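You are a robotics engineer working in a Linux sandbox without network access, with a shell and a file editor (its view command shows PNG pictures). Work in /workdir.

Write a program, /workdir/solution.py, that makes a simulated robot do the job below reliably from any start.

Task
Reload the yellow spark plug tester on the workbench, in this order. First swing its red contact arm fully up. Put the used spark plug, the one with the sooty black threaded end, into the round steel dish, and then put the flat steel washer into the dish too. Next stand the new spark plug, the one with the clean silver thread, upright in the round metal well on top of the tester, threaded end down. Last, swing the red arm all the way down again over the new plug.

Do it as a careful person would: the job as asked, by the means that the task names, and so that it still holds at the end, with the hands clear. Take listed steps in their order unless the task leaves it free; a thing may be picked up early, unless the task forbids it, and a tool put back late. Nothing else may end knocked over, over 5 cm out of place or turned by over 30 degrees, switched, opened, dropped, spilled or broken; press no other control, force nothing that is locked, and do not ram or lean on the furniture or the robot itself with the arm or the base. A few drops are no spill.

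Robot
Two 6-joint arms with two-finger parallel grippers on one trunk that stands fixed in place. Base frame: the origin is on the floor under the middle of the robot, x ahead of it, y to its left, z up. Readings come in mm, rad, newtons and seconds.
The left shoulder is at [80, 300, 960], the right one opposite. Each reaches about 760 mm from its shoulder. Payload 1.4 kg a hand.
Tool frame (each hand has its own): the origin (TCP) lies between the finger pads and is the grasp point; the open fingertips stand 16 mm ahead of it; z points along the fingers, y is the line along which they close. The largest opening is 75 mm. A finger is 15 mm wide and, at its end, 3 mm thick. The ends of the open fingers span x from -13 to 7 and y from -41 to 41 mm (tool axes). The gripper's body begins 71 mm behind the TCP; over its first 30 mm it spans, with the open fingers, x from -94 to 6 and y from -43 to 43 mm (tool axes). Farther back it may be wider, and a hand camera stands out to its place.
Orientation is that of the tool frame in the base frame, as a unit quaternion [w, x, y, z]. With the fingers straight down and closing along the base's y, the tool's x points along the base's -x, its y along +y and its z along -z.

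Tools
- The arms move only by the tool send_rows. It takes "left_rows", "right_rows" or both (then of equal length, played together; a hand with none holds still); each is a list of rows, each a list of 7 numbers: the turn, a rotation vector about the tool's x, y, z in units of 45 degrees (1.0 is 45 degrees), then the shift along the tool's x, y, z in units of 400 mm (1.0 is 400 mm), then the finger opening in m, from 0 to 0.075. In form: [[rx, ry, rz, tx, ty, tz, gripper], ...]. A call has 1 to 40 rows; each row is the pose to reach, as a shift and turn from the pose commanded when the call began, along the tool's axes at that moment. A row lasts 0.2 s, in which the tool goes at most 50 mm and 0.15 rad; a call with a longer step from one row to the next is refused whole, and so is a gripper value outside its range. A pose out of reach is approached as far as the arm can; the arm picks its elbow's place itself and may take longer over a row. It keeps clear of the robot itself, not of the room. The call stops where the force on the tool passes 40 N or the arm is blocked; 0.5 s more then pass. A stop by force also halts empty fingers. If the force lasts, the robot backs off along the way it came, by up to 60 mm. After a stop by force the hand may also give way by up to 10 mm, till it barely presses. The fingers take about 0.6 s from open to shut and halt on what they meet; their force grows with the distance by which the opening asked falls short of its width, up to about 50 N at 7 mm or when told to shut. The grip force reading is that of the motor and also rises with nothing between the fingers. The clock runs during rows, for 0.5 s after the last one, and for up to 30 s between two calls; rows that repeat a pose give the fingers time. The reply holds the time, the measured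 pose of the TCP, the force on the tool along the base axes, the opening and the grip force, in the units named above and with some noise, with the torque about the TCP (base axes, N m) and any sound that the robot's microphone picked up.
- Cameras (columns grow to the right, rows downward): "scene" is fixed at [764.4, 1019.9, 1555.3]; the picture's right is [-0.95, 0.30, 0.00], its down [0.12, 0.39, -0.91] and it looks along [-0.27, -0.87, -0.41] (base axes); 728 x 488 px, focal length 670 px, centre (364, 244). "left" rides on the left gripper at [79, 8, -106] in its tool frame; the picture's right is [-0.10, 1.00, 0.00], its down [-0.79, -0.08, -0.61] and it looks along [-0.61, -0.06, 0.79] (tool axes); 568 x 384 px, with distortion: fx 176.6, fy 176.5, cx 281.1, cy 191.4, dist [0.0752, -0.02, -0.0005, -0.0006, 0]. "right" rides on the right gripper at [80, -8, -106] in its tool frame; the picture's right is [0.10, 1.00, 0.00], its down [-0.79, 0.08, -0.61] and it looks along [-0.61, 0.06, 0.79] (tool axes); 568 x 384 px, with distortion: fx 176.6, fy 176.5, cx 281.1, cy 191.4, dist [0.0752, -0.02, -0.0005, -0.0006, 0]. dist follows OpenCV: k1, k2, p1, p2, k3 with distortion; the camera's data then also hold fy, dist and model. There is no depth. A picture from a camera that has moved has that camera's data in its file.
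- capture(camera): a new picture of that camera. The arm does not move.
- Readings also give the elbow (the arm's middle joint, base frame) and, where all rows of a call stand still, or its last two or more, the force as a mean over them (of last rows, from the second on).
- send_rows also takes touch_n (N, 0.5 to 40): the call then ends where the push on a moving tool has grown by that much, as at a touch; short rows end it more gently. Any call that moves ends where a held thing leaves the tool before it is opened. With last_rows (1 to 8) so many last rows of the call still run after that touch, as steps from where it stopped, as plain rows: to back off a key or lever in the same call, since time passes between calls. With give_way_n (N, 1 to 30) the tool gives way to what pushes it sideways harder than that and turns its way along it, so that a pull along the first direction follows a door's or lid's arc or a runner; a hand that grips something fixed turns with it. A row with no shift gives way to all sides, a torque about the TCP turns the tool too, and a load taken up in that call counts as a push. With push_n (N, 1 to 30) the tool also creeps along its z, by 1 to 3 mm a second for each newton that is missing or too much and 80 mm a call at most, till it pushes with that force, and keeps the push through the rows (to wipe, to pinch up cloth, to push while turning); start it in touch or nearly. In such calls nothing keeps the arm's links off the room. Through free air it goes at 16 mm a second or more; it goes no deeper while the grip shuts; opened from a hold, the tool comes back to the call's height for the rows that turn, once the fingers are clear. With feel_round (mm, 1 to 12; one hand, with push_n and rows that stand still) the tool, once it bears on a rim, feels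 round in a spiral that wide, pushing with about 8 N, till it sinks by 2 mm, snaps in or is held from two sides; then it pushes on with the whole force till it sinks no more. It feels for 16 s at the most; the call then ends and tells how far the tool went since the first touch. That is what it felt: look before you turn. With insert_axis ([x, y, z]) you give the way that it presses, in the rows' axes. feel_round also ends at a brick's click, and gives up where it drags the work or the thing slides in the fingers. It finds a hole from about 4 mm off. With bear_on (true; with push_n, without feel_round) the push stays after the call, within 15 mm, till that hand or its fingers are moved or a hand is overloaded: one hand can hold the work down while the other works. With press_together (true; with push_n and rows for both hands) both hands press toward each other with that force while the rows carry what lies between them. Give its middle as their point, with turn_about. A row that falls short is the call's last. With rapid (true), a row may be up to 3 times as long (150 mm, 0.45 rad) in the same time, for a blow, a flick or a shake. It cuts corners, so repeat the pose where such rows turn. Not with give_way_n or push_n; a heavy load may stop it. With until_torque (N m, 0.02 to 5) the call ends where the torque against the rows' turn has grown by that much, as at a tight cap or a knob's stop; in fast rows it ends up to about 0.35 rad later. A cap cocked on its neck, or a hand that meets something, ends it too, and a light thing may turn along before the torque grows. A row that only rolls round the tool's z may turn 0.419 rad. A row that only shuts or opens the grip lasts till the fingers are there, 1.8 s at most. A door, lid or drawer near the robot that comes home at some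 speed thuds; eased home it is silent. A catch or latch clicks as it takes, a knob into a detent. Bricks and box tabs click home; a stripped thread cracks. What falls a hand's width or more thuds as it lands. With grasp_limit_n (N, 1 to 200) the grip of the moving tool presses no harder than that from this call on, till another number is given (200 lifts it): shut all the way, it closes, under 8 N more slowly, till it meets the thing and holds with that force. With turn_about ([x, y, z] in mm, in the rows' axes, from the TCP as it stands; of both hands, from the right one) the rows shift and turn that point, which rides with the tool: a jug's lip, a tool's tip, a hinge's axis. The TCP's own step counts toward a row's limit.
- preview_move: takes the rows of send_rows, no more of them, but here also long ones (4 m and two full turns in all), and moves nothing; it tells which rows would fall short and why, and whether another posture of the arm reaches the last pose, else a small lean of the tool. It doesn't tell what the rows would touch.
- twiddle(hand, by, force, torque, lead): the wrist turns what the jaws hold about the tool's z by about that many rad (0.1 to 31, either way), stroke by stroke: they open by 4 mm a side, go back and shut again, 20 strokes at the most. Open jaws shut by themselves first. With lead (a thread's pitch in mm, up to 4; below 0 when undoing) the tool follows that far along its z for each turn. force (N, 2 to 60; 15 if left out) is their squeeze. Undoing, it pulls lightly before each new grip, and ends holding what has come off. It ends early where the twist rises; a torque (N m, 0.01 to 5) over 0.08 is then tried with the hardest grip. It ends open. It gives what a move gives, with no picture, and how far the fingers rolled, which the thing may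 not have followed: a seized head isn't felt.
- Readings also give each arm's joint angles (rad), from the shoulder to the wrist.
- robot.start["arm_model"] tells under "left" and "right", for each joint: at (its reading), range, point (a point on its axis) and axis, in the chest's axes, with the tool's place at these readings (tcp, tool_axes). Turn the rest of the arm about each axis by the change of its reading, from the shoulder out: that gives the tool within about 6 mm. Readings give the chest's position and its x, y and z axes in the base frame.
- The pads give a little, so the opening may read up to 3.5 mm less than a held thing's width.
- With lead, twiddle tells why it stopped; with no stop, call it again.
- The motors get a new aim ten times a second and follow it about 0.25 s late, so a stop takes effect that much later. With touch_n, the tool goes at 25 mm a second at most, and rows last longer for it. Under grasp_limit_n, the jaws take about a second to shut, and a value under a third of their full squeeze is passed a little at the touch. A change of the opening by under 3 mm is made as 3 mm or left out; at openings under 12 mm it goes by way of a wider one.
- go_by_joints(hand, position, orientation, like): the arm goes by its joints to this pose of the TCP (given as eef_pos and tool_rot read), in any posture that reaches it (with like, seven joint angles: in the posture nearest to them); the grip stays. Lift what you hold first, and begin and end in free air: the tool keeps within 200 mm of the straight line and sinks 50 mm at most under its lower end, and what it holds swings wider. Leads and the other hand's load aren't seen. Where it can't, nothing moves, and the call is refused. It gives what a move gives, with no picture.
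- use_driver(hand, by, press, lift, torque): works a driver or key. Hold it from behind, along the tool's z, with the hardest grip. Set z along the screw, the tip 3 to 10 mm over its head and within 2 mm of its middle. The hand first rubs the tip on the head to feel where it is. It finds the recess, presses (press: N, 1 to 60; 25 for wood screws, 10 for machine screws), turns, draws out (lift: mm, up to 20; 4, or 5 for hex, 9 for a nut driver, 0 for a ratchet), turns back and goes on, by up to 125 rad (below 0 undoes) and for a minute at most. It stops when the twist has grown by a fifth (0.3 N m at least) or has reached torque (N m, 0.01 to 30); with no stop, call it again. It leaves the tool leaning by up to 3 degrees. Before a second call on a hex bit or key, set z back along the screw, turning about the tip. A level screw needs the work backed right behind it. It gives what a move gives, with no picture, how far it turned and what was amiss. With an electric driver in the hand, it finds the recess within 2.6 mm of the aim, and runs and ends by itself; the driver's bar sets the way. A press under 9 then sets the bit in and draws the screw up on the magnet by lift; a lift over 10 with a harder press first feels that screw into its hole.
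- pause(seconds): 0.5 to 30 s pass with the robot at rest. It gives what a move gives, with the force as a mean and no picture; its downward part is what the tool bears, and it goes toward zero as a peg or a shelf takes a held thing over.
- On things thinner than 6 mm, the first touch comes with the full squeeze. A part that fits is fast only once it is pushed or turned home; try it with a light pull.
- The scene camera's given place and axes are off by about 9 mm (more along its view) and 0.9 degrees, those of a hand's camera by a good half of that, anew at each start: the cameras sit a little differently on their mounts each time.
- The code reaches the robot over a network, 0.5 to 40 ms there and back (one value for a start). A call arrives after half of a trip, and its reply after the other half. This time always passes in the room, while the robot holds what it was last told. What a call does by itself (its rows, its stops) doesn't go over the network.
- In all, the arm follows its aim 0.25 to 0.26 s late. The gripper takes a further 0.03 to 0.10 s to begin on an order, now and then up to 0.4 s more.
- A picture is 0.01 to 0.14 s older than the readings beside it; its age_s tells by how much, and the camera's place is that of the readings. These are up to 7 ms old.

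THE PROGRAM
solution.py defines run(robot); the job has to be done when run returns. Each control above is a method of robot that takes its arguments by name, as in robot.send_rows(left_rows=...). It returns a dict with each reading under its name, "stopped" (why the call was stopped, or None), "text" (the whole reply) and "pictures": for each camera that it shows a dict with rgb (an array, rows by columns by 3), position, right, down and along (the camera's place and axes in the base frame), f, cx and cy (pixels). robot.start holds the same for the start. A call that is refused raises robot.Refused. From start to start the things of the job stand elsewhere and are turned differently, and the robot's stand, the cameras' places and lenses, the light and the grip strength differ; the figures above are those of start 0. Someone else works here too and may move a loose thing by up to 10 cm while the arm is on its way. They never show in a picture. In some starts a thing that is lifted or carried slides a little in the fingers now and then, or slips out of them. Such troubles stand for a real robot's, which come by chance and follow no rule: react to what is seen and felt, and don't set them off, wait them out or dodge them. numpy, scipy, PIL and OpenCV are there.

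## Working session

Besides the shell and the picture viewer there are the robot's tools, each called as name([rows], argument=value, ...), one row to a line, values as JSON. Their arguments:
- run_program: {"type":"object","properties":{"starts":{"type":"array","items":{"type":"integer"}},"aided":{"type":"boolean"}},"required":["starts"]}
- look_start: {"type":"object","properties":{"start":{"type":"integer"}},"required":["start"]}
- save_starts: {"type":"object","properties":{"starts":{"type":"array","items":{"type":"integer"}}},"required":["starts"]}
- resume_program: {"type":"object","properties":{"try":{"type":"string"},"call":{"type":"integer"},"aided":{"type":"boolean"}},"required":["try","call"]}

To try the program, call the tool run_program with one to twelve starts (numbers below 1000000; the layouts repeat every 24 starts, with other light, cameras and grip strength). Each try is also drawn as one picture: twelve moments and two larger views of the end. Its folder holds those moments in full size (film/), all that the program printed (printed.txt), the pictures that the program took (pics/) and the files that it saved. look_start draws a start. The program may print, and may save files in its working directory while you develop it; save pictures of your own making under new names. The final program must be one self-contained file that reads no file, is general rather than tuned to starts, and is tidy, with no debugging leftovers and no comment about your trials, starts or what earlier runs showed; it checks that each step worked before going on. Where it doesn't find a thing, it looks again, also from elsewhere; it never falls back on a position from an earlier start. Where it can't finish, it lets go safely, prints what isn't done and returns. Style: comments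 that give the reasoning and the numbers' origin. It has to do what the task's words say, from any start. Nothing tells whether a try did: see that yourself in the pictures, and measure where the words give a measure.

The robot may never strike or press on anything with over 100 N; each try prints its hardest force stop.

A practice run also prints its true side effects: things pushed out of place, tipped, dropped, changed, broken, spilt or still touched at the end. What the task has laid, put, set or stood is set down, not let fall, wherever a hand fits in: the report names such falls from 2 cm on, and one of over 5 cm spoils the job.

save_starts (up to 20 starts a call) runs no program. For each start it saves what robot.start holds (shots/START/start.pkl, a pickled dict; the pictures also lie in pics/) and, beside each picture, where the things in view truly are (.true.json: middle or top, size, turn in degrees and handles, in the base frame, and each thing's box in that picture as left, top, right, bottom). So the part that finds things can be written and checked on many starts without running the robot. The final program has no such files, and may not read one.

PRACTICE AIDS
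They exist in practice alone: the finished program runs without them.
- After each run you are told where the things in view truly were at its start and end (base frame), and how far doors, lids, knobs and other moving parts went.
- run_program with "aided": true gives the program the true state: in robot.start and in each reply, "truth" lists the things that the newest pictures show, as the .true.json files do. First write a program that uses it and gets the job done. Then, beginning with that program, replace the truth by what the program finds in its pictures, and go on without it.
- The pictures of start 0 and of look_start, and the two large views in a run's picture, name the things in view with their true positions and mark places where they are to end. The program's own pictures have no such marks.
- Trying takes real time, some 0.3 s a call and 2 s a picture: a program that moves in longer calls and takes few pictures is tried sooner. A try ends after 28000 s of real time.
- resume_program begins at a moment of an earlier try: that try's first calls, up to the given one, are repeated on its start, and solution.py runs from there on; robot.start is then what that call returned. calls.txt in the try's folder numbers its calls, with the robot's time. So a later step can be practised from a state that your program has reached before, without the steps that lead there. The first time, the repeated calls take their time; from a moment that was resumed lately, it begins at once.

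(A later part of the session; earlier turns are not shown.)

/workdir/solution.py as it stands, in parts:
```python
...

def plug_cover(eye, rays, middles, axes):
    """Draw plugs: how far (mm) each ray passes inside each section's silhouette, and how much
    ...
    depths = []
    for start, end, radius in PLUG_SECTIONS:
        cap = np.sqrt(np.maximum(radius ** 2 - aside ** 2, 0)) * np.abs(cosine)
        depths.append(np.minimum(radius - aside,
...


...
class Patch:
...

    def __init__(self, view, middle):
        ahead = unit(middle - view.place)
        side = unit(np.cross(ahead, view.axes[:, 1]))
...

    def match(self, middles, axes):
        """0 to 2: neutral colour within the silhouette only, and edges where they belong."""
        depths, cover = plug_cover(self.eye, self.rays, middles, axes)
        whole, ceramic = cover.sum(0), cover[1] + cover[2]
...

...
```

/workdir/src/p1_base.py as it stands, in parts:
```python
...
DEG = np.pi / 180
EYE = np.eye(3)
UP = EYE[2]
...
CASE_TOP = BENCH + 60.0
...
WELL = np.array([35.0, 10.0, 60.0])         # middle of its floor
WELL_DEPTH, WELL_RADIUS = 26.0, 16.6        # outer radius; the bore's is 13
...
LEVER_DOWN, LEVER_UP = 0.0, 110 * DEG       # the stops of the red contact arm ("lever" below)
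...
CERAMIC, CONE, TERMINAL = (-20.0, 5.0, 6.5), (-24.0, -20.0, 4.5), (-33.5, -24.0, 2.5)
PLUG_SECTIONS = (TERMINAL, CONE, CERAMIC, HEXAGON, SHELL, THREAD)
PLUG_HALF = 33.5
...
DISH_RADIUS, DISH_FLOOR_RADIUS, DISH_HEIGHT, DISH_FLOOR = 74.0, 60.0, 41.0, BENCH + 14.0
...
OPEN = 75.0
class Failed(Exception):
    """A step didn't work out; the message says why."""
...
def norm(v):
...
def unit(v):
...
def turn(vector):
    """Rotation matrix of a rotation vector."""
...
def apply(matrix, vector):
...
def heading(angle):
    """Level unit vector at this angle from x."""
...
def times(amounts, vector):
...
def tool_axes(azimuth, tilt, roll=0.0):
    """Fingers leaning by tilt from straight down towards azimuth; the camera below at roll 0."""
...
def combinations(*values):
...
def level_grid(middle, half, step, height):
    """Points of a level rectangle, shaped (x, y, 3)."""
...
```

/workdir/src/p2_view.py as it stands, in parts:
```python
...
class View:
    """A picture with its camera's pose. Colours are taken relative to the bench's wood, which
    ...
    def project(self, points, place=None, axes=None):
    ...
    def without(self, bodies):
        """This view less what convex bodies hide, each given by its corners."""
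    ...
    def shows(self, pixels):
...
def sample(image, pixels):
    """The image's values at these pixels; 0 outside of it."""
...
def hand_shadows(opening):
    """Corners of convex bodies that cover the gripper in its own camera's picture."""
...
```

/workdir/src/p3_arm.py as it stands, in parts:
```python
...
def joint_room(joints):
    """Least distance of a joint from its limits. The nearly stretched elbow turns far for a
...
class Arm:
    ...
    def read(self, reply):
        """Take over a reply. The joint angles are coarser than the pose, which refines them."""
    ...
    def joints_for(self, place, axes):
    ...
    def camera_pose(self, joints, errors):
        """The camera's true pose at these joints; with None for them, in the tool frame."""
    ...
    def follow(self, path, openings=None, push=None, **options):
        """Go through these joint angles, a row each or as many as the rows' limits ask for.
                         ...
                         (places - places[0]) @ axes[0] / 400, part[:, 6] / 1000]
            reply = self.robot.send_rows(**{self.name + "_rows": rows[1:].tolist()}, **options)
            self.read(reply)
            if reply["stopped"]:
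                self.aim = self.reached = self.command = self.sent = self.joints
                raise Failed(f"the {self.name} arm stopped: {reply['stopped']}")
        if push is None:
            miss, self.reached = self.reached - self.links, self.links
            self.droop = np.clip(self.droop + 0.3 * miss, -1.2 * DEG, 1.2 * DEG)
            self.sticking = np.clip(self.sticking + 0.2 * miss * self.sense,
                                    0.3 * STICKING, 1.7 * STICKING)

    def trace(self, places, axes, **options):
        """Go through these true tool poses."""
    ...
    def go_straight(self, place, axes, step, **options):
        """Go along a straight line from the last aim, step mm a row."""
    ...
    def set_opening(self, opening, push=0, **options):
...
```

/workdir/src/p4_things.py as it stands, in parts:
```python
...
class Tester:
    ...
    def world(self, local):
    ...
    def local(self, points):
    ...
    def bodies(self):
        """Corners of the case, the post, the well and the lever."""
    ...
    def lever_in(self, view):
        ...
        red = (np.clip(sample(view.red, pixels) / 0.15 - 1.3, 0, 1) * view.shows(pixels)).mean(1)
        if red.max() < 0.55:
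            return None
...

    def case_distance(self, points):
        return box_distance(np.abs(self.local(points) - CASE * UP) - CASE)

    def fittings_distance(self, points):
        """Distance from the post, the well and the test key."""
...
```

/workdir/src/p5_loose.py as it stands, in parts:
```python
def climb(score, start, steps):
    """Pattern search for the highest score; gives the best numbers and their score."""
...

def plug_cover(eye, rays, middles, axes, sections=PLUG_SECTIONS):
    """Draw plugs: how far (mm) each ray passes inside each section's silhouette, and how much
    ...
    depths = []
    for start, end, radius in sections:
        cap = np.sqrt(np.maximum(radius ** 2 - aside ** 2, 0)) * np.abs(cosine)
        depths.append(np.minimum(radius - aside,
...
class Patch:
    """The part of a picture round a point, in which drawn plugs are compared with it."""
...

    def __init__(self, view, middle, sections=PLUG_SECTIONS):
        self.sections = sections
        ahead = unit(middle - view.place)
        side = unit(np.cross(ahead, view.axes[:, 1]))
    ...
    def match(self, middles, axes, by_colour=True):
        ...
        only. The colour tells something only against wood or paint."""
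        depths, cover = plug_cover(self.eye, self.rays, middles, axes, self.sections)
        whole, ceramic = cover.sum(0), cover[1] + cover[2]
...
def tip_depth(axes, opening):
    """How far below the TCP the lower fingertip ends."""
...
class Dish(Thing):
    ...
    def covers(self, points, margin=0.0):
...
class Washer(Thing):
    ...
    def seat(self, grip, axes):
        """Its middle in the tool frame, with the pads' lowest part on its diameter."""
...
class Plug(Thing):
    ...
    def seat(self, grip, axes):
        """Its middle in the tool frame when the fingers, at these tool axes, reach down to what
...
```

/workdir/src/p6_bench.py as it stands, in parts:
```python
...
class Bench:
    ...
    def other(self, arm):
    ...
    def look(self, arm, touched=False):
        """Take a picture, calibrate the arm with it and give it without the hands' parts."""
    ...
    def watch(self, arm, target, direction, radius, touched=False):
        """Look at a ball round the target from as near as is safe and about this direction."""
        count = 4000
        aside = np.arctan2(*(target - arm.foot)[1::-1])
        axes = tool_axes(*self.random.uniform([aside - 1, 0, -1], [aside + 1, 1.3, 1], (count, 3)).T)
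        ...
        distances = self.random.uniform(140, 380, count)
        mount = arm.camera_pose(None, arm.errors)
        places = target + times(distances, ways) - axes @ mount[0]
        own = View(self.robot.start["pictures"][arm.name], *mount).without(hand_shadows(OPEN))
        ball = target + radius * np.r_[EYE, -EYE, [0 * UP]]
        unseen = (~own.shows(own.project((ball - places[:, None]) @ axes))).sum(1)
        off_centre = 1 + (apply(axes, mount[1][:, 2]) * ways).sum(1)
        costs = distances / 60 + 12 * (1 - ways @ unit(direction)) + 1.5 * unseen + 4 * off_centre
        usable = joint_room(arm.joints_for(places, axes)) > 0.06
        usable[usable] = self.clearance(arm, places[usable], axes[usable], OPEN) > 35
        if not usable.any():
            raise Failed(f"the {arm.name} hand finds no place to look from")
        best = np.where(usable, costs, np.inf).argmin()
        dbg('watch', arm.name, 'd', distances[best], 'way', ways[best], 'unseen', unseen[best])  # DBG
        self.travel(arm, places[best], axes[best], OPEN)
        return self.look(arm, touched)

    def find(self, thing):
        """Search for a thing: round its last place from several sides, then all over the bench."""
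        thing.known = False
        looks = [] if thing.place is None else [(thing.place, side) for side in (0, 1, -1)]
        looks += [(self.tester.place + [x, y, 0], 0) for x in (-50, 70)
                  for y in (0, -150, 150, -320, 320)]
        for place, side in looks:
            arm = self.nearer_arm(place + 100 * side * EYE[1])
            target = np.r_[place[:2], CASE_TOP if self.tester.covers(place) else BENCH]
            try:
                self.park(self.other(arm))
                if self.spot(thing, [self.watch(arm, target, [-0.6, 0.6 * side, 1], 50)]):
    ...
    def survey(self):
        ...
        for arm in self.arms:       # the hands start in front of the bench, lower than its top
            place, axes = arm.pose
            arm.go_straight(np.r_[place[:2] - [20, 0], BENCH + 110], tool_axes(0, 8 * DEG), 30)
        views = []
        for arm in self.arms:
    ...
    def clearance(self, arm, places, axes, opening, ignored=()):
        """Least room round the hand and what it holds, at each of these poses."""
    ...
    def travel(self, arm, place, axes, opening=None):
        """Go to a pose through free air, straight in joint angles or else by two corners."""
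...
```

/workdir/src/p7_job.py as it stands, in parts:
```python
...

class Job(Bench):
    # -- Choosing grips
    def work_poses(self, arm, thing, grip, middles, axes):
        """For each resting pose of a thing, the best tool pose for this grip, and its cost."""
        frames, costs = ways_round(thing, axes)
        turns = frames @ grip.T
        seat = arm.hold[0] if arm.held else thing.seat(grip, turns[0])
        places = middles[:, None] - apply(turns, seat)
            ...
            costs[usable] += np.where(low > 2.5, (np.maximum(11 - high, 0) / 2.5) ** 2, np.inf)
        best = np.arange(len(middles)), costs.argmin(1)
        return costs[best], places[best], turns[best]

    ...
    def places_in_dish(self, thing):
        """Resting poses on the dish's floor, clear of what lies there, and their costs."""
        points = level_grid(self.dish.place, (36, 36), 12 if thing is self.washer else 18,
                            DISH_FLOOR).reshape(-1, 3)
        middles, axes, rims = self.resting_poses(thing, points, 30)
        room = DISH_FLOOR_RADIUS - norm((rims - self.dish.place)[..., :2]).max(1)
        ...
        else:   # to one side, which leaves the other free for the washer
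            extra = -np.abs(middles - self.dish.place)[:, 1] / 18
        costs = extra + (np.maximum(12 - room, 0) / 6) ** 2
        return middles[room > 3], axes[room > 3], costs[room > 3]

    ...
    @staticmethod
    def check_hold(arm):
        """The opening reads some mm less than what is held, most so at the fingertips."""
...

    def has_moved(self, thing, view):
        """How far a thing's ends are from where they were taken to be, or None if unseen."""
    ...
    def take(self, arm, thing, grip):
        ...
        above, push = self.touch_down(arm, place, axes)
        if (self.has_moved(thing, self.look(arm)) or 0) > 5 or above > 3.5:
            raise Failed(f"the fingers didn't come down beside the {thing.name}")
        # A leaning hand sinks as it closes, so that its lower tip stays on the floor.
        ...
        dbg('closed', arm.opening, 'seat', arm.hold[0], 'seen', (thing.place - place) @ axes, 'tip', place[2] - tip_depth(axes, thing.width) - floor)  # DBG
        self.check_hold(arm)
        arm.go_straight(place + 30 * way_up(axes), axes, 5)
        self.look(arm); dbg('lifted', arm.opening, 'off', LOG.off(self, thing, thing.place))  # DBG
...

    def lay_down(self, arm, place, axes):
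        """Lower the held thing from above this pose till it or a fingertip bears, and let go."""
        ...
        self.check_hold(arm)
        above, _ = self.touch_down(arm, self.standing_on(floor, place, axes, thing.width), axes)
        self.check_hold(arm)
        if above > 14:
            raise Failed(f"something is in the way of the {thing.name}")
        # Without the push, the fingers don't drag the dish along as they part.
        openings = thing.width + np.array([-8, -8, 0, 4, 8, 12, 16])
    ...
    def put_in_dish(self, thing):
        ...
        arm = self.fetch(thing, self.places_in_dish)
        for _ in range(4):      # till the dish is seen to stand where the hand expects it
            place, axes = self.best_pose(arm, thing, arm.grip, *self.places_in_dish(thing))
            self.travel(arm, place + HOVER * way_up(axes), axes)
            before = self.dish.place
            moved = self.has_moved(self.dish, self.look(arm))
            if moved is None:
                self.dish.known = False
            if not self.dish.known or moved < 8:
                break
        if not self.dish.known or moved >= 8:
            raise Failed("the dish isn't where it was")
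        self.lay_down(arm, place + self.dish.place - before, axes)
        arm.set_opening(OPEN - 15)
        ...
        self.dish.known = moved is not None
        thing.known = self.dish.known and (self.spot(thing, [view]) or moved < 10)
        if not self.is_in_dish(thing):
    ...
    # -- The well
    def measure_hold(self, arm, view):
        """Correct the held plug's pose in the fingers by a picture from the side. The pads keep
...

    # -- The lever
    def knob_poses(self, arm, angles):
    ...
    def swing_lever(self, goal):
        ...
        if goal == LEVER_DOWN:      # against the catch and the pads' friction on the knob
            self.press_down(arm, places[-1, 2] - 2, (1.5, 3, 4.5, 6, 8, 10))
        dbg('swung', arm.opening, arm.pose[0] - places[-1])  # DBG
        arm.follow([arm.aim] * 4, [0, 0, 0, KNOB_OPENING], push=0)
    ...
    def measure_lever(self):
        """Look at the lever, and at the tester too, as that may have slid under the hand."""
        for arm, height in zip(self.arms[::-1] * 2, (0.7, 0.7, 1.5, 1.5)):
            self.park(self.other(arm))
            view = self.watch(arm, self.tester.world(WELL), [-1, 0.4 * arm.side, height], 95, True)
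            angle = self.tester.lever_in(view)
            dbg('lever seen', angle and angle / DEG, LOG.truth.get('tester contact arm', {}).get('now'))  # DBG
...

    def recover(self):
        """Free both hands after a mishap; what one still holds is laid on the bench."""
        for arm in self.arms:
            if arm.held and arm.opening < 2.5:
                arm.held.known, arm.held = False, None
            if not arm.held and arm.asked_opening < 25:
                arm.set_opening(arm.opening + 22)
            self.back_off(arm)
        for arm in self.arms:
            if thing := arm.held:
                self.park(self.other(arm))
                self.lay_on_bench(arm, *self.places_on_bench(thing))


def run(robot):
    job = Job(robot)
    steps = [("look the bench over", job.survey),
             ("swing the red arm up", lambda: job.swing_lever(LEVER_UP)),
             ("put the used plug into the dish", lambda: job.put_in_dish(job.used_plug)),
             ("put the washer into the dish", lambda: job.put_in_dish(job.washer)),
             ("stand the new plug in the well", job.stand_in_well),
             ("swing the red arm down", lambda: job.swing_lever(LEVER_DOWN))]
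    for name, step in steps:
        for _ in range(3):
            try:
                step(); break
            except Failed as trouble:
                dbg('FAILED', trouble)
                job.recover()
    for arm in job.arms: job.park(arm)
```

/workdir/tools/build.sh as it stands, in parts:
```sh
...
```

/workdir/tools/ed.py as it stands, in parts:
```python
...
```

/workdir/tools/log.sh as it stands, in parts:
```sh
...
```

View /workdir/view/a.png

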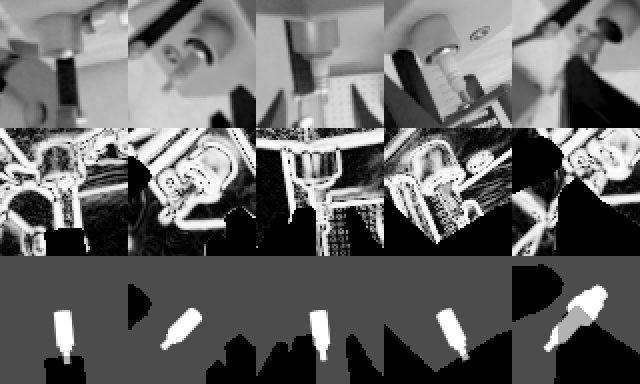

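```bash
cd /workdir && cat > /tmp/e.py <<'EOF'
exec(open('/workdir/tools/ed.py').read())
f=F(5)
f.rep('def plug_cover(eye, rays, middles, axes, sections=PLUG_SECTIONS):','def plug_cover(eye, rays, middles, axes):')
f.rep('for start, end, radius in sections:\n        cap','for start, end, radius in PLUG_SECTIONS:\n        cap')
f.rep('''    def __init__(self, view, middle, sections=PLUG_SECTIONS):
        self.sections = sections
''','''    def __init__(self, view, middle):
''')
f.rep('plug_cover(self.eye, self.rays, middles, axes, self.sections)','plug_cover(self.eye, self.rays, middles, axes)')

F(3).rep('''            reply = self.robot.send_rows(**{self.name + "_rows": rows[1:].tolist()}, **options)
            self.read(reply)
''','''            try:
                reply = self.robot.send_rows(**{self.name + "_rows": rows[1:].tolist()}, **options)
            except self.robot.Refused as refusal:
                self.aim = self.reached = self.command = self.sent = part[0, :6]
                raise Failed(f"a move of the {self.name} arm was refused: {refusal}") from refusal
            self.read(reply)
''')

f=F(4)
f.span('''        if red.max() < 0.55:''','''    def case_distance''','''        best = (red + 0.1 * np.cos(angles - self.lever)).argmax()   # other red things may be behind
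        if red[best] < 0.55:
            return None
        return np.average(angles, weights=np.maximum(red - 0.7 * red[best], 0)
                          * (np.abs(angles - angles[best]) < 20 * DEG))

    def has_plug_in(self, view):
        """Whether something pale over the well, a plug's ceramic, hides the paint behind it.
        None if the picture can't tell."""
        points = self.world(WELL + times(PLUG_HALF - np.arange(*CERAMIC[:2]), UP))
        rays = unit(points - view.place)
        beyond = points + times(np.outer(np.linspace(0, 1, 12), (CASE_TOP - points[:, 2])
                                         / np.minimum(rays[:, 2], -0.01)), rays)
        pixels = view.project(points)
        pixels = pixels[view.without(self.bodies()[1::2]).shows(pixels) & self.covers(beyond[-1], -6)
                        & (self.fittings_distance(beyond).min(0) > 3)]
        dbg('well?', len(pixels), sample(view.grey, pixels)[::3] * 10 if len(pixels) else '', sample(view.light, pixels)[::3] if len(pixels) else '')  # DBG
        if len(pixels) < 6:
            return None
        return np.mean((sample(view.grey, pixels) > -0.2) & (sample(view.light, pixels) > -1.2)) > 0.7

''')

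f=F(6)
f.span('''        count = 4000
''','''    def find(self''','''        mount = arm.camera_pose(None, arm.errors)
        own = View(self.robot.start["pictures"][arm.name], *mount).without(hand_shadows(OPEN))
        ball = target + radius * np.r_[EYE, -EYE, [0 * UP]]
        # A random search that narrows down: azimuth, tilt and roll of the tool, the way from
        # the target to the camera and the logarithm of its length.
        best = np.r_[np.arctan2(*(target - arm.foot)[1::-1]), 0.65, 0, unit(direction), np.log(240)]
        for spread in (1, 0.5, 0.25):
            trials = np.r_[[best], self.random.normal(
                best, spread * np.array([0.6, 0.4, 0.6, 0.3, 0.3, 0.3, 0.25]), (2500, 7))]
            axes, ways = tool_axes(*trials[:, :3].T), unit(trials[:, 3:6])
            distances = np.maximum(np.exp(trials[:, 6]), 140)
            places = target + times(distances, ways) - axes @ mount[0]
            unseen = (~own.shows(own.project((ball - places[:, None]) @ axes))).sum(1)
            off_centre = 1 + (apply(axes, mount[1][:, 2]) * ways).sum(1)
            costs = (distances / 60 + 15 * (1 - ways @ unit(direction)) + 1.5 * unseen
                     + 4 * off_centre + 0.3 * trials[:, 2] ** 2)
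            usable = joint_room(arm.joints_for(places, axes)) > 0.06
            usable[usable] = self.clearance(arm, places[usable], axes[usable], OPEN) > 35
            if not usable.any():
                raise Failed(f"the {arm.name} hand finds no place to look from")
            index = np.where(usable, costs, np.inf).argmin()
            best = trials[index]
        dbg('watch', arm.name, 'd', distances[index], 'way', ways[index], 'unseen', unseen[index])  # DBG
        self.travel(arm, places[index], axes[index], OPEN)
        return self.look(arm, touched)

''')

f=F(7)
f.rep('''class Job(Bench):
    # -- Choosing grips
''','''class Job(Bench):
    def __init__(self, robot):
        super().__init__(robot)
        self.spoilt = []    # tool poses at which something went wrong, to be shunned thereafter

    # -- Choosing grips
''')
f.rep('''        best = np.arange(len(middles)), costs.argmin(1)
''','''        for place, turned in self.spoilt:
            costs += 6 * np.exp(-(norm(places - place) / 25) ** 2
                                - ((turns - turned) ** 2).sum((-2, -1)) / 0.2)
        best = np.arange(len(middles)), costs.argmin(1)
''')
f.span('''        """Resting poses on the dish's floor''','''        middles, axes, rims =''','''        """Resting poses on the dish's floor, clear of what lies there, and their costs. They
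        are in its near half, as the machines at the back of the bench may overhang the other."""
        points = level_grid(self.dish.place - [24, 0, 0], (12, 36), 12, DISH_FLOOR).reshape(-1, 3)
''')
f.rep('''        costs = extra + (np.maximum(12 - room, 0) / 6) ** 2
''','''        costs = extra + (np.maximum(12 - room, 0) / 6) ** 2 + (middles - self.dish.place)[:, 0] / 24
''')
f.rep('''            extra = -np.abs(middles - self.dish.place)[:, 1] / 18
''','''            aside = (rims - self.dish.place)[..., 1]
            extra = np.minimum(aside.max(1), -aside.min(1)) / 6
''')
f.rep('''        if (self.has_moved(thing, self.look(arm)) or 0) > 5 or above > 3.5:
''','''        self.spoilt.append((place, axes))       # till the thing is safely lifted
        if (self.has_moved(thing, self.look(arm)) or 0) > 5 or above > 3.5:
''')
f.span('''        place, axes = arm.pose
        arm.grip = grip
''','''    def lay_down(''','''        self.check_hold(arm, thing)
        place, axes = arm.pose
        arm.held, arm.grip = thing, grip
        arm.hold = thing.seat(grip, axes), grip[:, 2 if thing is self.washer else 0]
        dbg('closed', arm.opening, 'seat', arm.hold[0], 'seen', (thing.place - place) @ axes, 'tip', place[2] - tip_depth(axes, thing.width) - floor)  # DBG
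        arm.go_straight(place + 30 * way_up(axes), axes, 5)
        self.check_hold(arm, thing)
        self.spoilt.pop()

''')
f.span('''    def check_hold(arm):''','''    def has_moved(''','''    def check_hold(arm, thing):
        """The opening reads some mm less than what is held, most so at the fingertips."""
        if not -6 < arm.opening - thing.width < 3:
            raise Failed(f"the {thing.name} isn't properly in the fingers")

''')
f.span('''        self.check_hold(arm)
        above, _ =''','''        # Without the push''','''        above, _ = self.touch_down(arm, self.standing_on(floor, place, axes, thing.width), axes)
        if above > 14:
            self.spoilt.append((place, axes))
            raise Failed(f"something is in the way of the {thing.name}")
''')
f.span('''        for _ in range(4):      # till the dish''','''        self.lay_down(arm, place + self.dish''','''        for _ in range(4):      # till the dish is seen to stand where the hand expects it
            place, axes = self.best_pose(arm, thing, arm.grip, *self.places_in_dish(thing))
            self.travel(arm, place + HOVER * way_up(axes), axes)
            before = self.dish.place
            moved = self.has_moved(self.dish, self.look(arm))
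            self.dish.known = moved is not None
            if not self.dish.known or moved < 9:
                break
        if not self.dish.known or moved >= 9:
            raise Failed("the dish isn't where it was")
''')
f.rep('or moved < 10)','or moved < 12)')
f.span('''    def measure_hold(''','''    # -- The lever''','''    def measure_hold(self, arm, views):
        """Correct the held plug's pose in the fingers, in which it may have slid. The pads keep
        it in their middle plane, which leaves two shifts and a turn."""
        place, axes = arm.pose

        def held(trials):
            return (arm.hold[0] + trials * [1, 0, 1],
                    turn(times(trials[..., 1], EYE[1])) @ arm.hold[1])

        def match(trials):      # in doubt, it hasn't slid
            middles, ways = held(trials)
            return (np.mean([patch.match(place + middles @ axes.T, ways @ axes.T, by_colour=False)
                             for patch in patches], 0) - 0.004 * norm(trials * [1, 30, 1]))

        patches = [Patch(view.without(self.tester.bodies()[2:3]), arm.held.place) for view in views]
        trials = np.array(combinations(np.arange(-10, 11, 2.5), np.arange(-6, 7) * 0.08,
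                                       np.arange(-8, 9, 2))).T
        best, score = climb(match, trials[match(trials).argmax()], [1.5, 0.05, 1.5])
        dbg('hold', best * [1, 1 / DEG, 1], score, 'off', LOG.off(self, arm.held, place + axes @ held(best)[0]), 'tilt', np.arccos(-(axes @ held(best)[1])[2]) / DEG)  # DBG
        if score > 0.25:
            arm.hold, arm.grip = held(best), turn(best[1] * EYE[1]) @ arm.grip

    def insert(self, arm):
        """Put the held plug into the well while the other hand watches from the side."""
        def pose():
            return self.best_pose(arm, plug, arm.grip, *self.places_in_well(plug))

        plug, helper = arm.held, self.other(arm)
        place, axes = pose()
        self.travel(arm, place + (WELL_DEPTH + 22) * UP, axes)
        side = axes[:, 1] * np.sign(axes[:, 1] @ (helper.foot - place))
        self.watch(helper, plug.place - 25 * UP, side + 0.5 * UP, 45)
        for _ in range(3):
            for gap in (20, 8):
                self.measure_hold(arm, [self.look(arm), self.look(helper)])
                place, axes = pose()
                arm.go_straight(place + (WELL_DEPTH + gap - 10) * UP, axes, 4)
            arm.go_straight(place, axes, 2.5, push=0)
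            # Each of its shoulders may catch on the rim, and drops in as the hand circles.
            angles = np.arange(1, 25) * 30 * DEG
            circling = times(np.minimum(np.minimum(angles, angles[-1] - angles) / 2, 1),
                             heading(angles))
            for radius, enough in ((2.5, 2), (4, 5), (5.5, 9)):
                self.look(helper); dbg('circle', radius, arm.pose[0] - place, 'off', LOG.off(self, plug, plug.place))  # DBG
                if arm.pose[0][2] - place[2] > enough:
                    arm.trace(place + radius * circling, axes, push=1.5)
            if arm.pose[0][2] - place[2] < 9:
                break
            arm.go_straight(place + (WELL_DEPTH + 20) * UP, axes, 4)
        else:
            raise Failed("the new plug doesn't go into the well")
        self.press_down(arm, place[2], (2.5, 5, 8, 11, 14))     # its seat can be tight
        self.look(helper); dbg('pressed', arm.pose[0] - place, 'off', LOG.off(self, plug, plug.place))  # DBG
        arm.held = None
        arm.follow([arm.aim] * 9, [0, 0, 0, 0, 13, 17, 22, 30, 40], push=0)
        arm.go_straight(place - 45 * axes[:, 2], axes, 6)
        self.park(arm)

    def is_in_well(self, plug):
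        """If the plug was last known to hang thread down over the tester, look whether it now
        stands in the well; from the well's end of the case, it has paint behind it."""
        if plug.axis[2] > -0.8 or not self.tester.covers(plug.place):
            return False
        plug.place, plug.known = self.places_in_well(plug)[0][0], True      # to keep clear of it
        arm = min(self.arms, key=lambda arm: -self.tester.local(arm.foot)[0])
        self.park(self.other(arm))
        for direction in ([1, 0, 1.1], [1, -0.5, 1.3], [1, 0.3, 1.1]):
            if self.tester.has_plug_in(self.watch(arm, plug.place, self.tester.axes @ direction, 45)):
                dbg('in well', LOG.off(self, plug, plug.place))  # DBG
                return True
        plug.known = False
        return False

    def stand_in_well(self):
        if not self.is_in_well(self.new_plug):
            self.insert(self.fetch(self.new_plug, self.places_in_well))
            if not self.is_in_well(self.new_plug):
                raise Failed("the new plug isn't seen in the well")

''')
f.rep('''            self.press_down(arm, places[-1, 2] - 2, (1.5, 3, 4.5, 6, 8, 10))
''','''            harder = 2 if tester.lever < 25 * DEG else 1        # it was pressed in vain before
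            self.press_down(arm, places[-1, 2] - 2, harder * np.array([1.5, 3, 5, 7.5, 10]))
''')
f.rep('''        for arm, height in zip(self.arms[::-1] * 2, (0.7, 0.7, 1.5, 1.5)):
            self.park(self.other(arm))
            view = self.watch(arm, self.tester.world(WELL), [-1, 0.4 * arm.side, height], 95, True)
''','''        for arm, height in zip(self.arms[::-1] * 2, (0.8, 0.8, 1.5, 1.5)):
            self.park(self.other(arm))
            view = self.watch(arm, self.tester.world(WELL + 30 * UP), [-1, 0.2 * arm.side, height],
                              105, touched=True)
''')
f.span('''    def recover(self):''',None,'''    def recover(self):
        """Free both hands after a mishap; what one still holds is laid on the bench."""
        for arm in self.arms:
            if arm.held:
                arm.set_opening(0)
            if not arm.held and arm.asked_opening < 25:
                arm.set_opening(arm.opening + 22)
            self.back_off(arm)
        for arm in self.arms:
            if arm.held:
                self.park(self.other(arm))
                self.lay_on_bench(arm, *self.places_on_bench(arm.held))

    def finish(self):
        self.recover()
        for arm in self.arms:
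            self.park(arm)

    def manages(self, name, step, tries=6):
        """Do a step, anew after each mishap; tells whether it came to its end."""
        for done_before in range(tries):
            try:
                if done_before:
                    self.recover()
                step()
                return True
            except Failed as trouble:
                print(f"Trying to {name}: {trouble}.")
        return False


def run(robot):
    job = Job(robot)
    steps = [("look the bench over", job.survey),
             ("swing the red arm up", lambda: job.swing_lever(LEVER_UP)),
             ("put the used plug into the dish", lambda: job.put_in_dish(job.used_plug)),
             ("put the washer into the dish", lambda: job.put_in_dish(job.washer)),
             ("stand the new plug in the well", job.stand_in_well),
             ("swing the red arm down", lambda: job.swing_lever(LEVER_DOWN))]
    while steps and job.manages(*steps[0]):
        steps.pop(0)
    left_over = [name for name, _ in steps]
    if not job.manages("get the hands clear", job.finish):
        left_over.append("get the hands clear")
    print("Not done: " + ", ".join(left_over) + "." if left_over else "The tester is reloaded.")
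''')
F(3).rep('''            self.read(reply)
            if reply["stopped"]:
                self.aim = self.reached = self.command = self.sent = self.joints
                raise Failed(f"the {self.name} arm stopped: {reply['stopped']}")
''','''            self.read(reply)
            lost = self.held if self.opening < 1.5 else None
            if reply["stopped"] or lost:    # a stop makes the measured pose the commanded one
                self.sent = self.joints if reply["stopped"] else part[-1, :6]
                self.aim = self.reached = self.command = self.sent
                if lost:
                    lost.known, self.held = False, None
                    raise Failed(f"the {lost.name} slipped out of the fingers")
                raise Failed(f"the {self.name} arm {reply['stopped']}")
''')
EOF
python3 /tmp/e.py && sh tools/build.sh; cat > tools/brief.sh <<'EOF'
#!/bin/sh
for r in "$@"; do echo "== $(basename /workdir/runs/${r}_*)"; /workdir/tools/log.sh $r | grep "PRINT\|STOP\|lever seen\|in well\|hold \|circle\|pressed\|cpu"; done
EOF
chmod +x tools/brief.sh
```

```text
(no output)
```

run_program(starts=[3,5], aided=true)

```text
start 3: the program ran to its end; ended at 327 s after 155 calls; force stops 0; side effects: none; picture: runs/016_start3/film.png
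truly, at the start (base frame, mm): tester contact arm middle [571.0, -15.0, 1035.0], turned to -4.0 degrees (shut 0.0, open 110.0); sooty spark plug middle [571.0, 40.0, 970.0], turned -180.0 degrees; parts dish middle [630.0, -223.0, 921.0], turned 17.0 degrees; washer middle [479.0, -187.0, 901.0], turned -176.0 degrees; new spark plug middle [596.0, 200.0, 910.0], turned 90.0 degrees; tester well top [571.0, -15.0, 959.0], turned 150.0 degrees; cleaner start key middle [634.0, 395.0, 944.0], slid to -0.0 (shut 0.0, open 2.0); test key middle [598.0, 50.0, 960.0], slid to -0.0 (shut 0.0, open 2.0); spark plug tester middle [580.0, 20.0, 968.0], turned -120.0 degrees; ultrasonic cleaner middle [723.0, 450.0, 975.0], turned -90.0 degrees; right workbench drawer middle [647.0, -29.0, 778.0], slid to 0.0 (shut 0.0, open 415.0); bench grinder wheels middle [760.0, -360.0, 1025.0], turned to 0.0 degrees (shut 0.0, open 180.0); cleaner lid middle [719.0, 450.0, 1054.0], turned to -0.0 degrees (shut 0.0, open 105.0); sanding block middle [540.0, 670.0, 915.0], turned -100.0 degrees
truly, at the end (base frame, mm): tester contact arm middle [571.0, -15.0, 1036.0], turned to -2.0 degrees (shut 0.0, open 110.0); sooty spark plug middle [613.0, -248.0, 924.0], turned 102.0 degrees; parts dish middle [630.0, -223.0, 921.0], turned 17.0 degrees; new spark plug middle [572.0, -15.0, 994.0], turned 76.0 degrees; tester well top [572.0, -15.0, 959.0], turned 150.0 degrees; cleaner start key middle [634.0, 395.0, 944.0], slid to -0.0 (shut 0.0, open 2.0); bench grinder switch middle [685.0, -360.0, 928.0], turned to -7.0 degrees (shut -7.0, open 7.0); test key middle [598.0, 50.0, 960.0], slid to -0.0 (shut 0.0, open 2.0); cleaner lid middle [719.0, 450.0, 1054.0], turned to -0.0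 degrees (shut 0.0, open 105.0); spark plug tester middle [580.0, 20.0, 968.0], turned -120.0 degrees; ultrasonic cleaner middle [723.0, 450.0, 975.0], turned -90.0 degrees; bench grinder wheels middle [760.0, -360.0, 1025.0], turned to 0.0 degrees (shut 0.0, open 180.0)
truly, parts that move: tester contact arm turns from 0 (shut) to 110 (open) degrees: -4 at the start, -4 to 110 on the way, -2 at the end; cleaner start key slides from 0 (shut) to 2 (open) mm: -0 at the start, -0 to -0 on the way, -0 at the end; test key slides from 0 (shut) to 2 (open) mm: -0 at the start, -0 to -0 on the way, -0 at the end; right workbench drawer slides from 0 (shut) to 415 (open) mm: 0 at the start, 0 to 0 on the way, 0 at the end; bench grinder wheels turns from 0 (shut) to 180 (open) degrees: 0 at the start, 0 to 0 on the way, 0 at the end; cleaner lid turns from 0 (shut) to 105 (open) degrees: -0 at the start, -0 to -0 on the way, -0 at the end; bench grinder switch turns from -7 (shut) to 7 (open) degrees: -7 at the start, -7 to -7 on the way, -7 at the end
The tester is reloaded.

start 5: the program ran to its end; ended at 318 s after 151 calls; force stops 0; side effects: none; picture: runs/016_start5/film.png
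truly, at the start (base frame, mm): tester contact arm middle [571.0, -15.0, 1035.0], turned to -4.0 degrees (shut 0.0, open 110.0); sooty spark plug middle [571.0, 40.0, 970.0], turned -180.0 degrees; parts dish middle [569.0, -286.0, 921.0], turned -76.0 degrees; washer middle [477.0, -101.0, 901.0], turned -83.0 degrees; new spark plug middle [596.0, 200.0, 910.0], turned 90.0 degrees; tester well top [571.0, -15.0, 959.0], turned 150.0 degrees; bench grinder switch middle [685.0, -360.0, 928.0], turned to -7.0 degrees (shut -7.0, open 7.0); test key middle [598.0, 50.0, 960.0], slid to -0.0 (shut 0.0, open 2.0); spark plug tester middle [580.0, 20.0, 968.0], turned -120.0 degrees; ultrasonic cleaner middle [723.0, 450.0, 975.0], turned -90.0 degrees; right workbench drawer middle [647.0, -29.0, 778.0], slid to 0.0 (shut 0.0, open 415.0); bench grinder wheels middle [760.0, -360.0, 1025.0], turned to 0.0 degrees (shut 0.0, open 180.0); sanding block middle [540.0, 670.0, 915.0], turned -100.0 degrees
truly, at the end (base frame, mm): tester contact arm middle [572.0, -17.0, 1036.0], turned to -2.1 degrees (shut 0.0, open 110.0); sooty spark plug middle [551.0, -310.0, 924.0], turned 105.0 degrees; parts dish middle [569.0, -286.0, 921.0], turned -76.0 degrees; washer middle [547.0, -263.0, 915.0], turned -73.0 degrees; new spark plug middle [573.0, -17.0, 994.0], turned 76.0 degrees; tester well top [572.0, -17.0, 959.0], turned 151.0 degrees; cleaner start key middle [634.0, 395.0, 944.0], slid to -0.0 (shut 0.0, open 2.0); bench grinder switch middle [685.0, -360.0, 928.0], turned to -7.0 degrees (shut -7.0, open 7.0); test key middle [597.0, 49.0, 960.0], slid to -0.0 (shut 0.0, open 2.0); cleaner lid middle [719.0, 450.0, 1054.0], turned to -0.0 degrees (shut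 0.0, open 105.0); spark plug tester middle [580.0, 18.0, 968.0], turned -119.0 degrees; bench grinder wheels middle [760.0, -360.0, 1025.0], turned to 0.0 degrees (shut 0.0, open 180.0); ultrasonic cleaner middle [723.0, 450.0, 975.0], turned -90.0 degrees
truly, parts that move: tester contact arm turns from 0 (shut) to 110 (open) degrees: -4 at the start, -4 to 110 on the way, -2.1 at the end; bench grinder switch turns from -7 (shut) to 7 (open) degrees: -7 at the start, -7 to -7 on the way, -7 at the end; test key slides from 0 (shut) to 2 (open) mm: -0 at the start, -0 to -0 on the way, -0 at the end; right workbench drawer slides from 0 (shut) to 415 (open) mm: 0 at the start, 0 to 0 on the way, 0 at the end; bench grinder wheels turns from 0 (shut) to 180 (open) degrees: 0 at the start, 0 to 0 on the way, 0 at the end; cleaner start key slides from 0 (shut) to 2 (open) mm: -0 at the start, -0 to -0 on the way, -0 at the end; cleaner lid turns from 0 (shut) to 105 (open) degrees: -0 at the start, -0 to -0 on the way, -0 at the end
The tester is reloaded.
```

```bash
cd /workdir && tools/brief.sh 016 017
```

```text
== 016_start3
/workdir/runs/016_start3/dbg.txt:[32] lever seen 113.36 110.00
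/workdir/runs/016_start3/dbg.txt:[118] hold [-0.9 -0.5 0.9] 0.40 off [-0.9 0.6 0.6] tilt 0.56
/workdir/runs/016_start3/dbg.txt:[121] hold [-0.7 -0.4 0.1] 0.38 off [-1.2 0.2 1.7] (tilt 1) tilt 0.63
/workdir/runs/016_start3/dbg.txt:[124] circle 2.50 [0.2 -0.1 7.8] off [-0.5 0.5 0.4] (tilt 1)
/workdir/runs/016_start3/dbg.txt:[126] circle 4 [0.1 0. 3.9] off [-0.7 -0.3 -0.4]
/workdir/runs/016_start3/dbg.txt:[127] circle 5.50 [0.1 0. 3.9] off [-0.7 -0.3 -0.4]
/workdir/runs/016_start3/dbg.txt:[133] pressed [-1.3 -0.8 -6.3] off [-2.2 -1.1 -6.9] (tilt 1)
/workdir/runs/016_start3/dbg.txt:[138] in well [-0.8 -0.3 -0.5] (tilt 1)
/workdir/runs/016_start3/dbg.txt:[154] lever seen -1.73 -2.00
/workdir/runs/016_start3/dbg.txt:[155] PRINT The tester is reloaded.
/workdir/runs/016_start3/dbg.txt:[155] cpu 35.39
/workdir/runs/016_start5/dbg.txt:[32] lever seen 115.09 110.00
/workdir/runs/016_start5/dbg.txt:[117] hold [0.9 0.2 0.1] 0.44 off [-0.4 0.7 0.8] (tilt 1) tilt 0.46
/workdir/runs/016_start5/dbg.txt:[120] hold [0.1 -0.2 0.4] 0.44 off [-0.1 0.5 1.2] (tilt 1) tilt 0.33
/workdir/runs/016_start5/dbg.txt:[123] circle 2.50 [1.4 0.4 8.5] off [-0.7 -0.1 0.1] (tilt 1)
/workdir/runs/016_start5/dbg.txt:[125] circle 4 [-0.2 -0.1 3.6] off [-0.3 0.5 0.2]
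/workdir/runs/016_start5/dbg.txt:[126] circle 5.50 [-0.2 -0.1 3.6] off [-0.3 0.5 0.2]
/workdir/runs/016_start5/dbg.txt:[131] pressed [-0.7 -0.7 -3.6] off [-0.9 -0.1 -4. ]
/workdir/runs/016_start5/dbg.txt:[136] in well [-0.2 0.5 -0.5]
/workdir/runs/016_start5/dbg.txt:[150] lever seen -2.51 -2.10
/workdir/runs/016_start5/dbg.txt:[151] PRINT The tester is reloaded.
/workdir/runs/016_start5/dbg.txt:[151] cpu 34.36
== 017_*grep: /workdir/runs/017_*/dbg.txt: No such file or directory
```

```bash
cd /workdir && cat > tools/log.sh <<'EOF'
#!/bin/sh
# usage: log.sh NNN_startK [from-call] [to-call]
grep -hv "sight\|plug?\|travel\|in dish?\|knob [lr]\|watch \|find_tester" /workdir/runs/$1/dbg.txt | awk -v a=${2:-0} -v b=${3:-9999} '{n=substr($1,2)+0; if(n>=a&&n<=b)print}' | sed 's/  */ /g; s/\[ /[/g; s/ (tilt 0)//; s/; the commanded pose.*//' | cut -c1-170
EOF
cat > tools/brief.sh <<'EOF'
#!/bin/sh
for d in /workdir/runs/$1_*; do r=$(basename $d); echo "== $r"; /workdir/tools/log.sh $r | grep "${2:-PRINT\|STOP}"; done
EOF
tools/brief.sh 016 "SOUND\|well?"; tools/log.sh 016_start3 127 152 | grep -v "well\|pressed\|SOUND";  tools/log.sh 016_start5 126 150 | grep "down\|swung"; tools/log.sh 016_start3 44 112 | grep "spot\|closed\|pose\|still"
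```

```text
== 016_start3
[27] SOUND heard: thud
[138] well? 6 [1.3 1.1] [-0.5 -0.6]
== 016_start5
[136] well? 9 [1.4 1.4 1.4] [-0.1 -0.1 -0.2]
[145] SOUND heard: thud
[127] circle 5.50 [0.1 0. 3.9] off [-0.7 -0.3 -0.4]
[128] down 2.50 3.95 3.55 [0. -0.1]
[129] down 5 3.55 2.41 [-0.3 -0.5]
[130] down 8 2.41 0.59 [-0.3 -0.6]
[131] down 11 0.59 -1.93 [-1.1 -0.7]
[132] down 14 -1.93 -6.34 [-1.3 -0.8]
[145] knob grip 13.70 [0.5 -0.6 -0.1]
[147] down 1.50 14.69 5.55 [-1.5 0.5]
[148] down 3.00 5.55 1.82 [-1.9 1.2]
[149] down 5.00 1.82 1.19 [-2.2 0.8]
[149] swung 13.70 [-2.2 0.8 -0.8]
[127] down 2.50 3.61 3.32 [-0.3 -0.3]
[128] down 5 3.32 2.60 [-0.4 -0.4]
[129] down 8 2.60 1.02 [-0.3 -0.9]
[130] down 11 1.02 -3.56 [-0.7 -0.7]
[144] down 1.50 6.97 2.71 [0.9 -1. ]
[145] down 3.00 2.71 -3.29 [-0.5 -0. ]
[145] swung 13.80 [-0.5 -0. -5.3]
[45] spot dish 0.68 [639.7 -231.6 941. ] off [1.8 0.5 20. ]
[56] spot dish 0.59 [639.2 -234.1 941. ] off [1.4 -2. 20. ]
[56] spot used plug 1.06 [624.2 -259.1 924.5] off [3.3 -2. 0.5] (tilt 90)
[56] pose right cost 0.00 [481. -196.2 917.1] z [5.7 0. -8.2] lean 0.00 room 0.37
[58] spot washer 0.97 [487.8 -197.2 901.4] off [1. -0.8 0.4]
[64] spot washer 0.93 [488.4 -196.9 901.4] off [1.7 -0.5 0.4]
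[66] closed 22.60 seat [5.2 0. 15.5] seen [6.4 0.9 15.1] tip 0.34
[67] pose right cost 0.45 [598.9 -220.3 931.1] z [5.3 -2.2 -8.2] lean 0.00 room 0.18
[69] spot dish 0.68 [638.4 -232.1 941. ] off [0.6 -0. 20. ]
[78] spot dish 0.56 [641.8 -230.4 941. ] off [3.9 1.6 20. ]
[78] spot washer 0.30 [602.8 -220.4 915.4] off [2.9 -2.3 0.4]
[78] spot washer 0.30 [602.8 -220.4 915.4] off [2.9 -2.3 0.4]
[79] pose left cost 0.07 [608.3 192.2 917.1] z [5.7 -0. -8.2] lean 0.00 room 0.19
[81] spot new plug 0.75 [603.3 192.5 910.5] off [0.5 1.6 0.5] (tilt 90)
[81] spot new plug 0.76 [603.3 192.2 910.5] off [0.4 1.4 0.5] (tilt 90)
[81] still 0.75 [2.1 0.2 0. ]
[87] spot new plug 0.72 [603.8 191. 910.5] off [0.9 0.1 0.5] (tilt 90)
[87] spot new plug 0.70 [600.7 193.6 910.5] off [-2.2 2.7 0.5] (tilt 90)
[87] still 0.68 [-0.2 1. 0. ]
[89] closed 11.50 seat [9.8 0. 1.2] seen [9.9 1.6 1.9] tip 0.73
[90] pose left cost 0.09 [539.1 192.7 917. ] z [1.1 -5.7 -8.1] lean 7.50 room 0.20
[100] spot new plug 0.83 [542.1 198.8 910.5] off [-0.8 1. 0.5] (tilt 90)
[100] spot new plug 0.84 [542. 199.4 910.5] off [-0.9 1.7 0.5] (tilt 90)
[102] spot new plug 1.30 [543.4 197.9 910.5] off [0.5 0.2 0.5] (tilt 90)
[102] pose left cost 0.40 [541.3 190.7 918.3] z [2.6 1.7 -9.5] lean 15.00 room 0.18
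[104] spot new plug 1.15 [542.2 199.1 910.5] off [-0.7 1.4 0.5] (tilt 90)
[110] spot new plug 0.78 [544.9 199.7 910.5] off [2. 2. 0.5] (tilt 90)
[110] spot new plug 0.77 [544.5 200.5 910.5] off [1.6 2.8 0.5] (tilt 90)
[110] still 1.00 [0.4 1.5 0. ]
[112] closed 11.50 seat [5.7 0. 9.2] seen [4.9 1.5 9.9] tip 0.41
```

```bash
cd /workdir && cat > /tmp/e.py <<'EOF'
exec(open('/workdir/tools/ed.py').read())
f=F(7)
f.rep('''        self.press_down(arm, place[2], (2.5, 5, 8, 11, 14))     # its seat can be tight
        self.look(helper); dbg('pressed', arm.pose[0] - place, 'off', LOG.off(self, plug, plug.place))  # DBG
''','''        # Its seat is tight for the last 4 mm. The readings also sink by 0.3 mm per N of push.
        for push in (2.5, 5, 8, 11, 14, 17, 20):
            arm.follow(arm.aim, push=push)
            self.look(helper); dbg('press', push, arm.pose[0][2] - place[2] + 0.3 * push, 'true', LOG.truth.get('new spark plug', {}).get('centre', [0])[-1])  # DBG
            if arm.pose[0][2] + 0.3 * push < place[2] and push > 6:
                break
''')
f.rep("self.look(helper); dbg('circle', radius, arm.pose[0] - place, 'off', LOG.off(self, plug, plug.place))","dbg('circle', radius, arm.pose[0] - place)")
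EOF
python3 /tmp/e.py && sh tools/build.sh; cat > tools/summ.py <<'EOF'
import sys,glob,re,pickle,numpy as np
for d in sorted(glob.glob(f'/workdir/runs/{sys.argv[1]}_*'),key=lambda s:int(s.split('start')[1])):
    L=open(d+'/dbg.txt').read().split('\n'); g=lambda k:[l for l in L if k in l]
    V=pickle.load(open(d+'/views.pkl','rb')); T=V[-1]['truth']; s=''
    if 'washer' in T:
        s='dish r '+' '.join(f"{np.hypot(*(np.array(T[k]['centre'])-T['parts dish']['centre'])[:2]):.0f}/{T[k]['centre'][2]:.0f}" for k in ('sooty spark plug','washer'))
    print('==',d.split('/')[-1],s,'| lever',[l.split()[3] for l in g('lever seen')],'| hold',[re.sub(r'.*hold (\[.*?\] \S+).*',r'\1',l) for l in g('hold ')],'| circ',[l.split()[-1].strip(']') or l.split()[-2] for l in g('circle')],'| press',' '.join('{}:{}/{}'.format(l.split()[2],l.split()[3][:-1],l.split()[5][1:3]) for l in g('press ')),'| lev',[l.split()[2] for l in L[max([i for i,l in enumerate(L) if 'knob grip' in l]+[0]):] if ' down ' in l][-1:])
    for l in L:
        if ('PRINT' in l and 'reloaded' not in l): print('   ',l[:150].replace('PRINT Trying to ',''))
EOF
```

```text
(no output)
```

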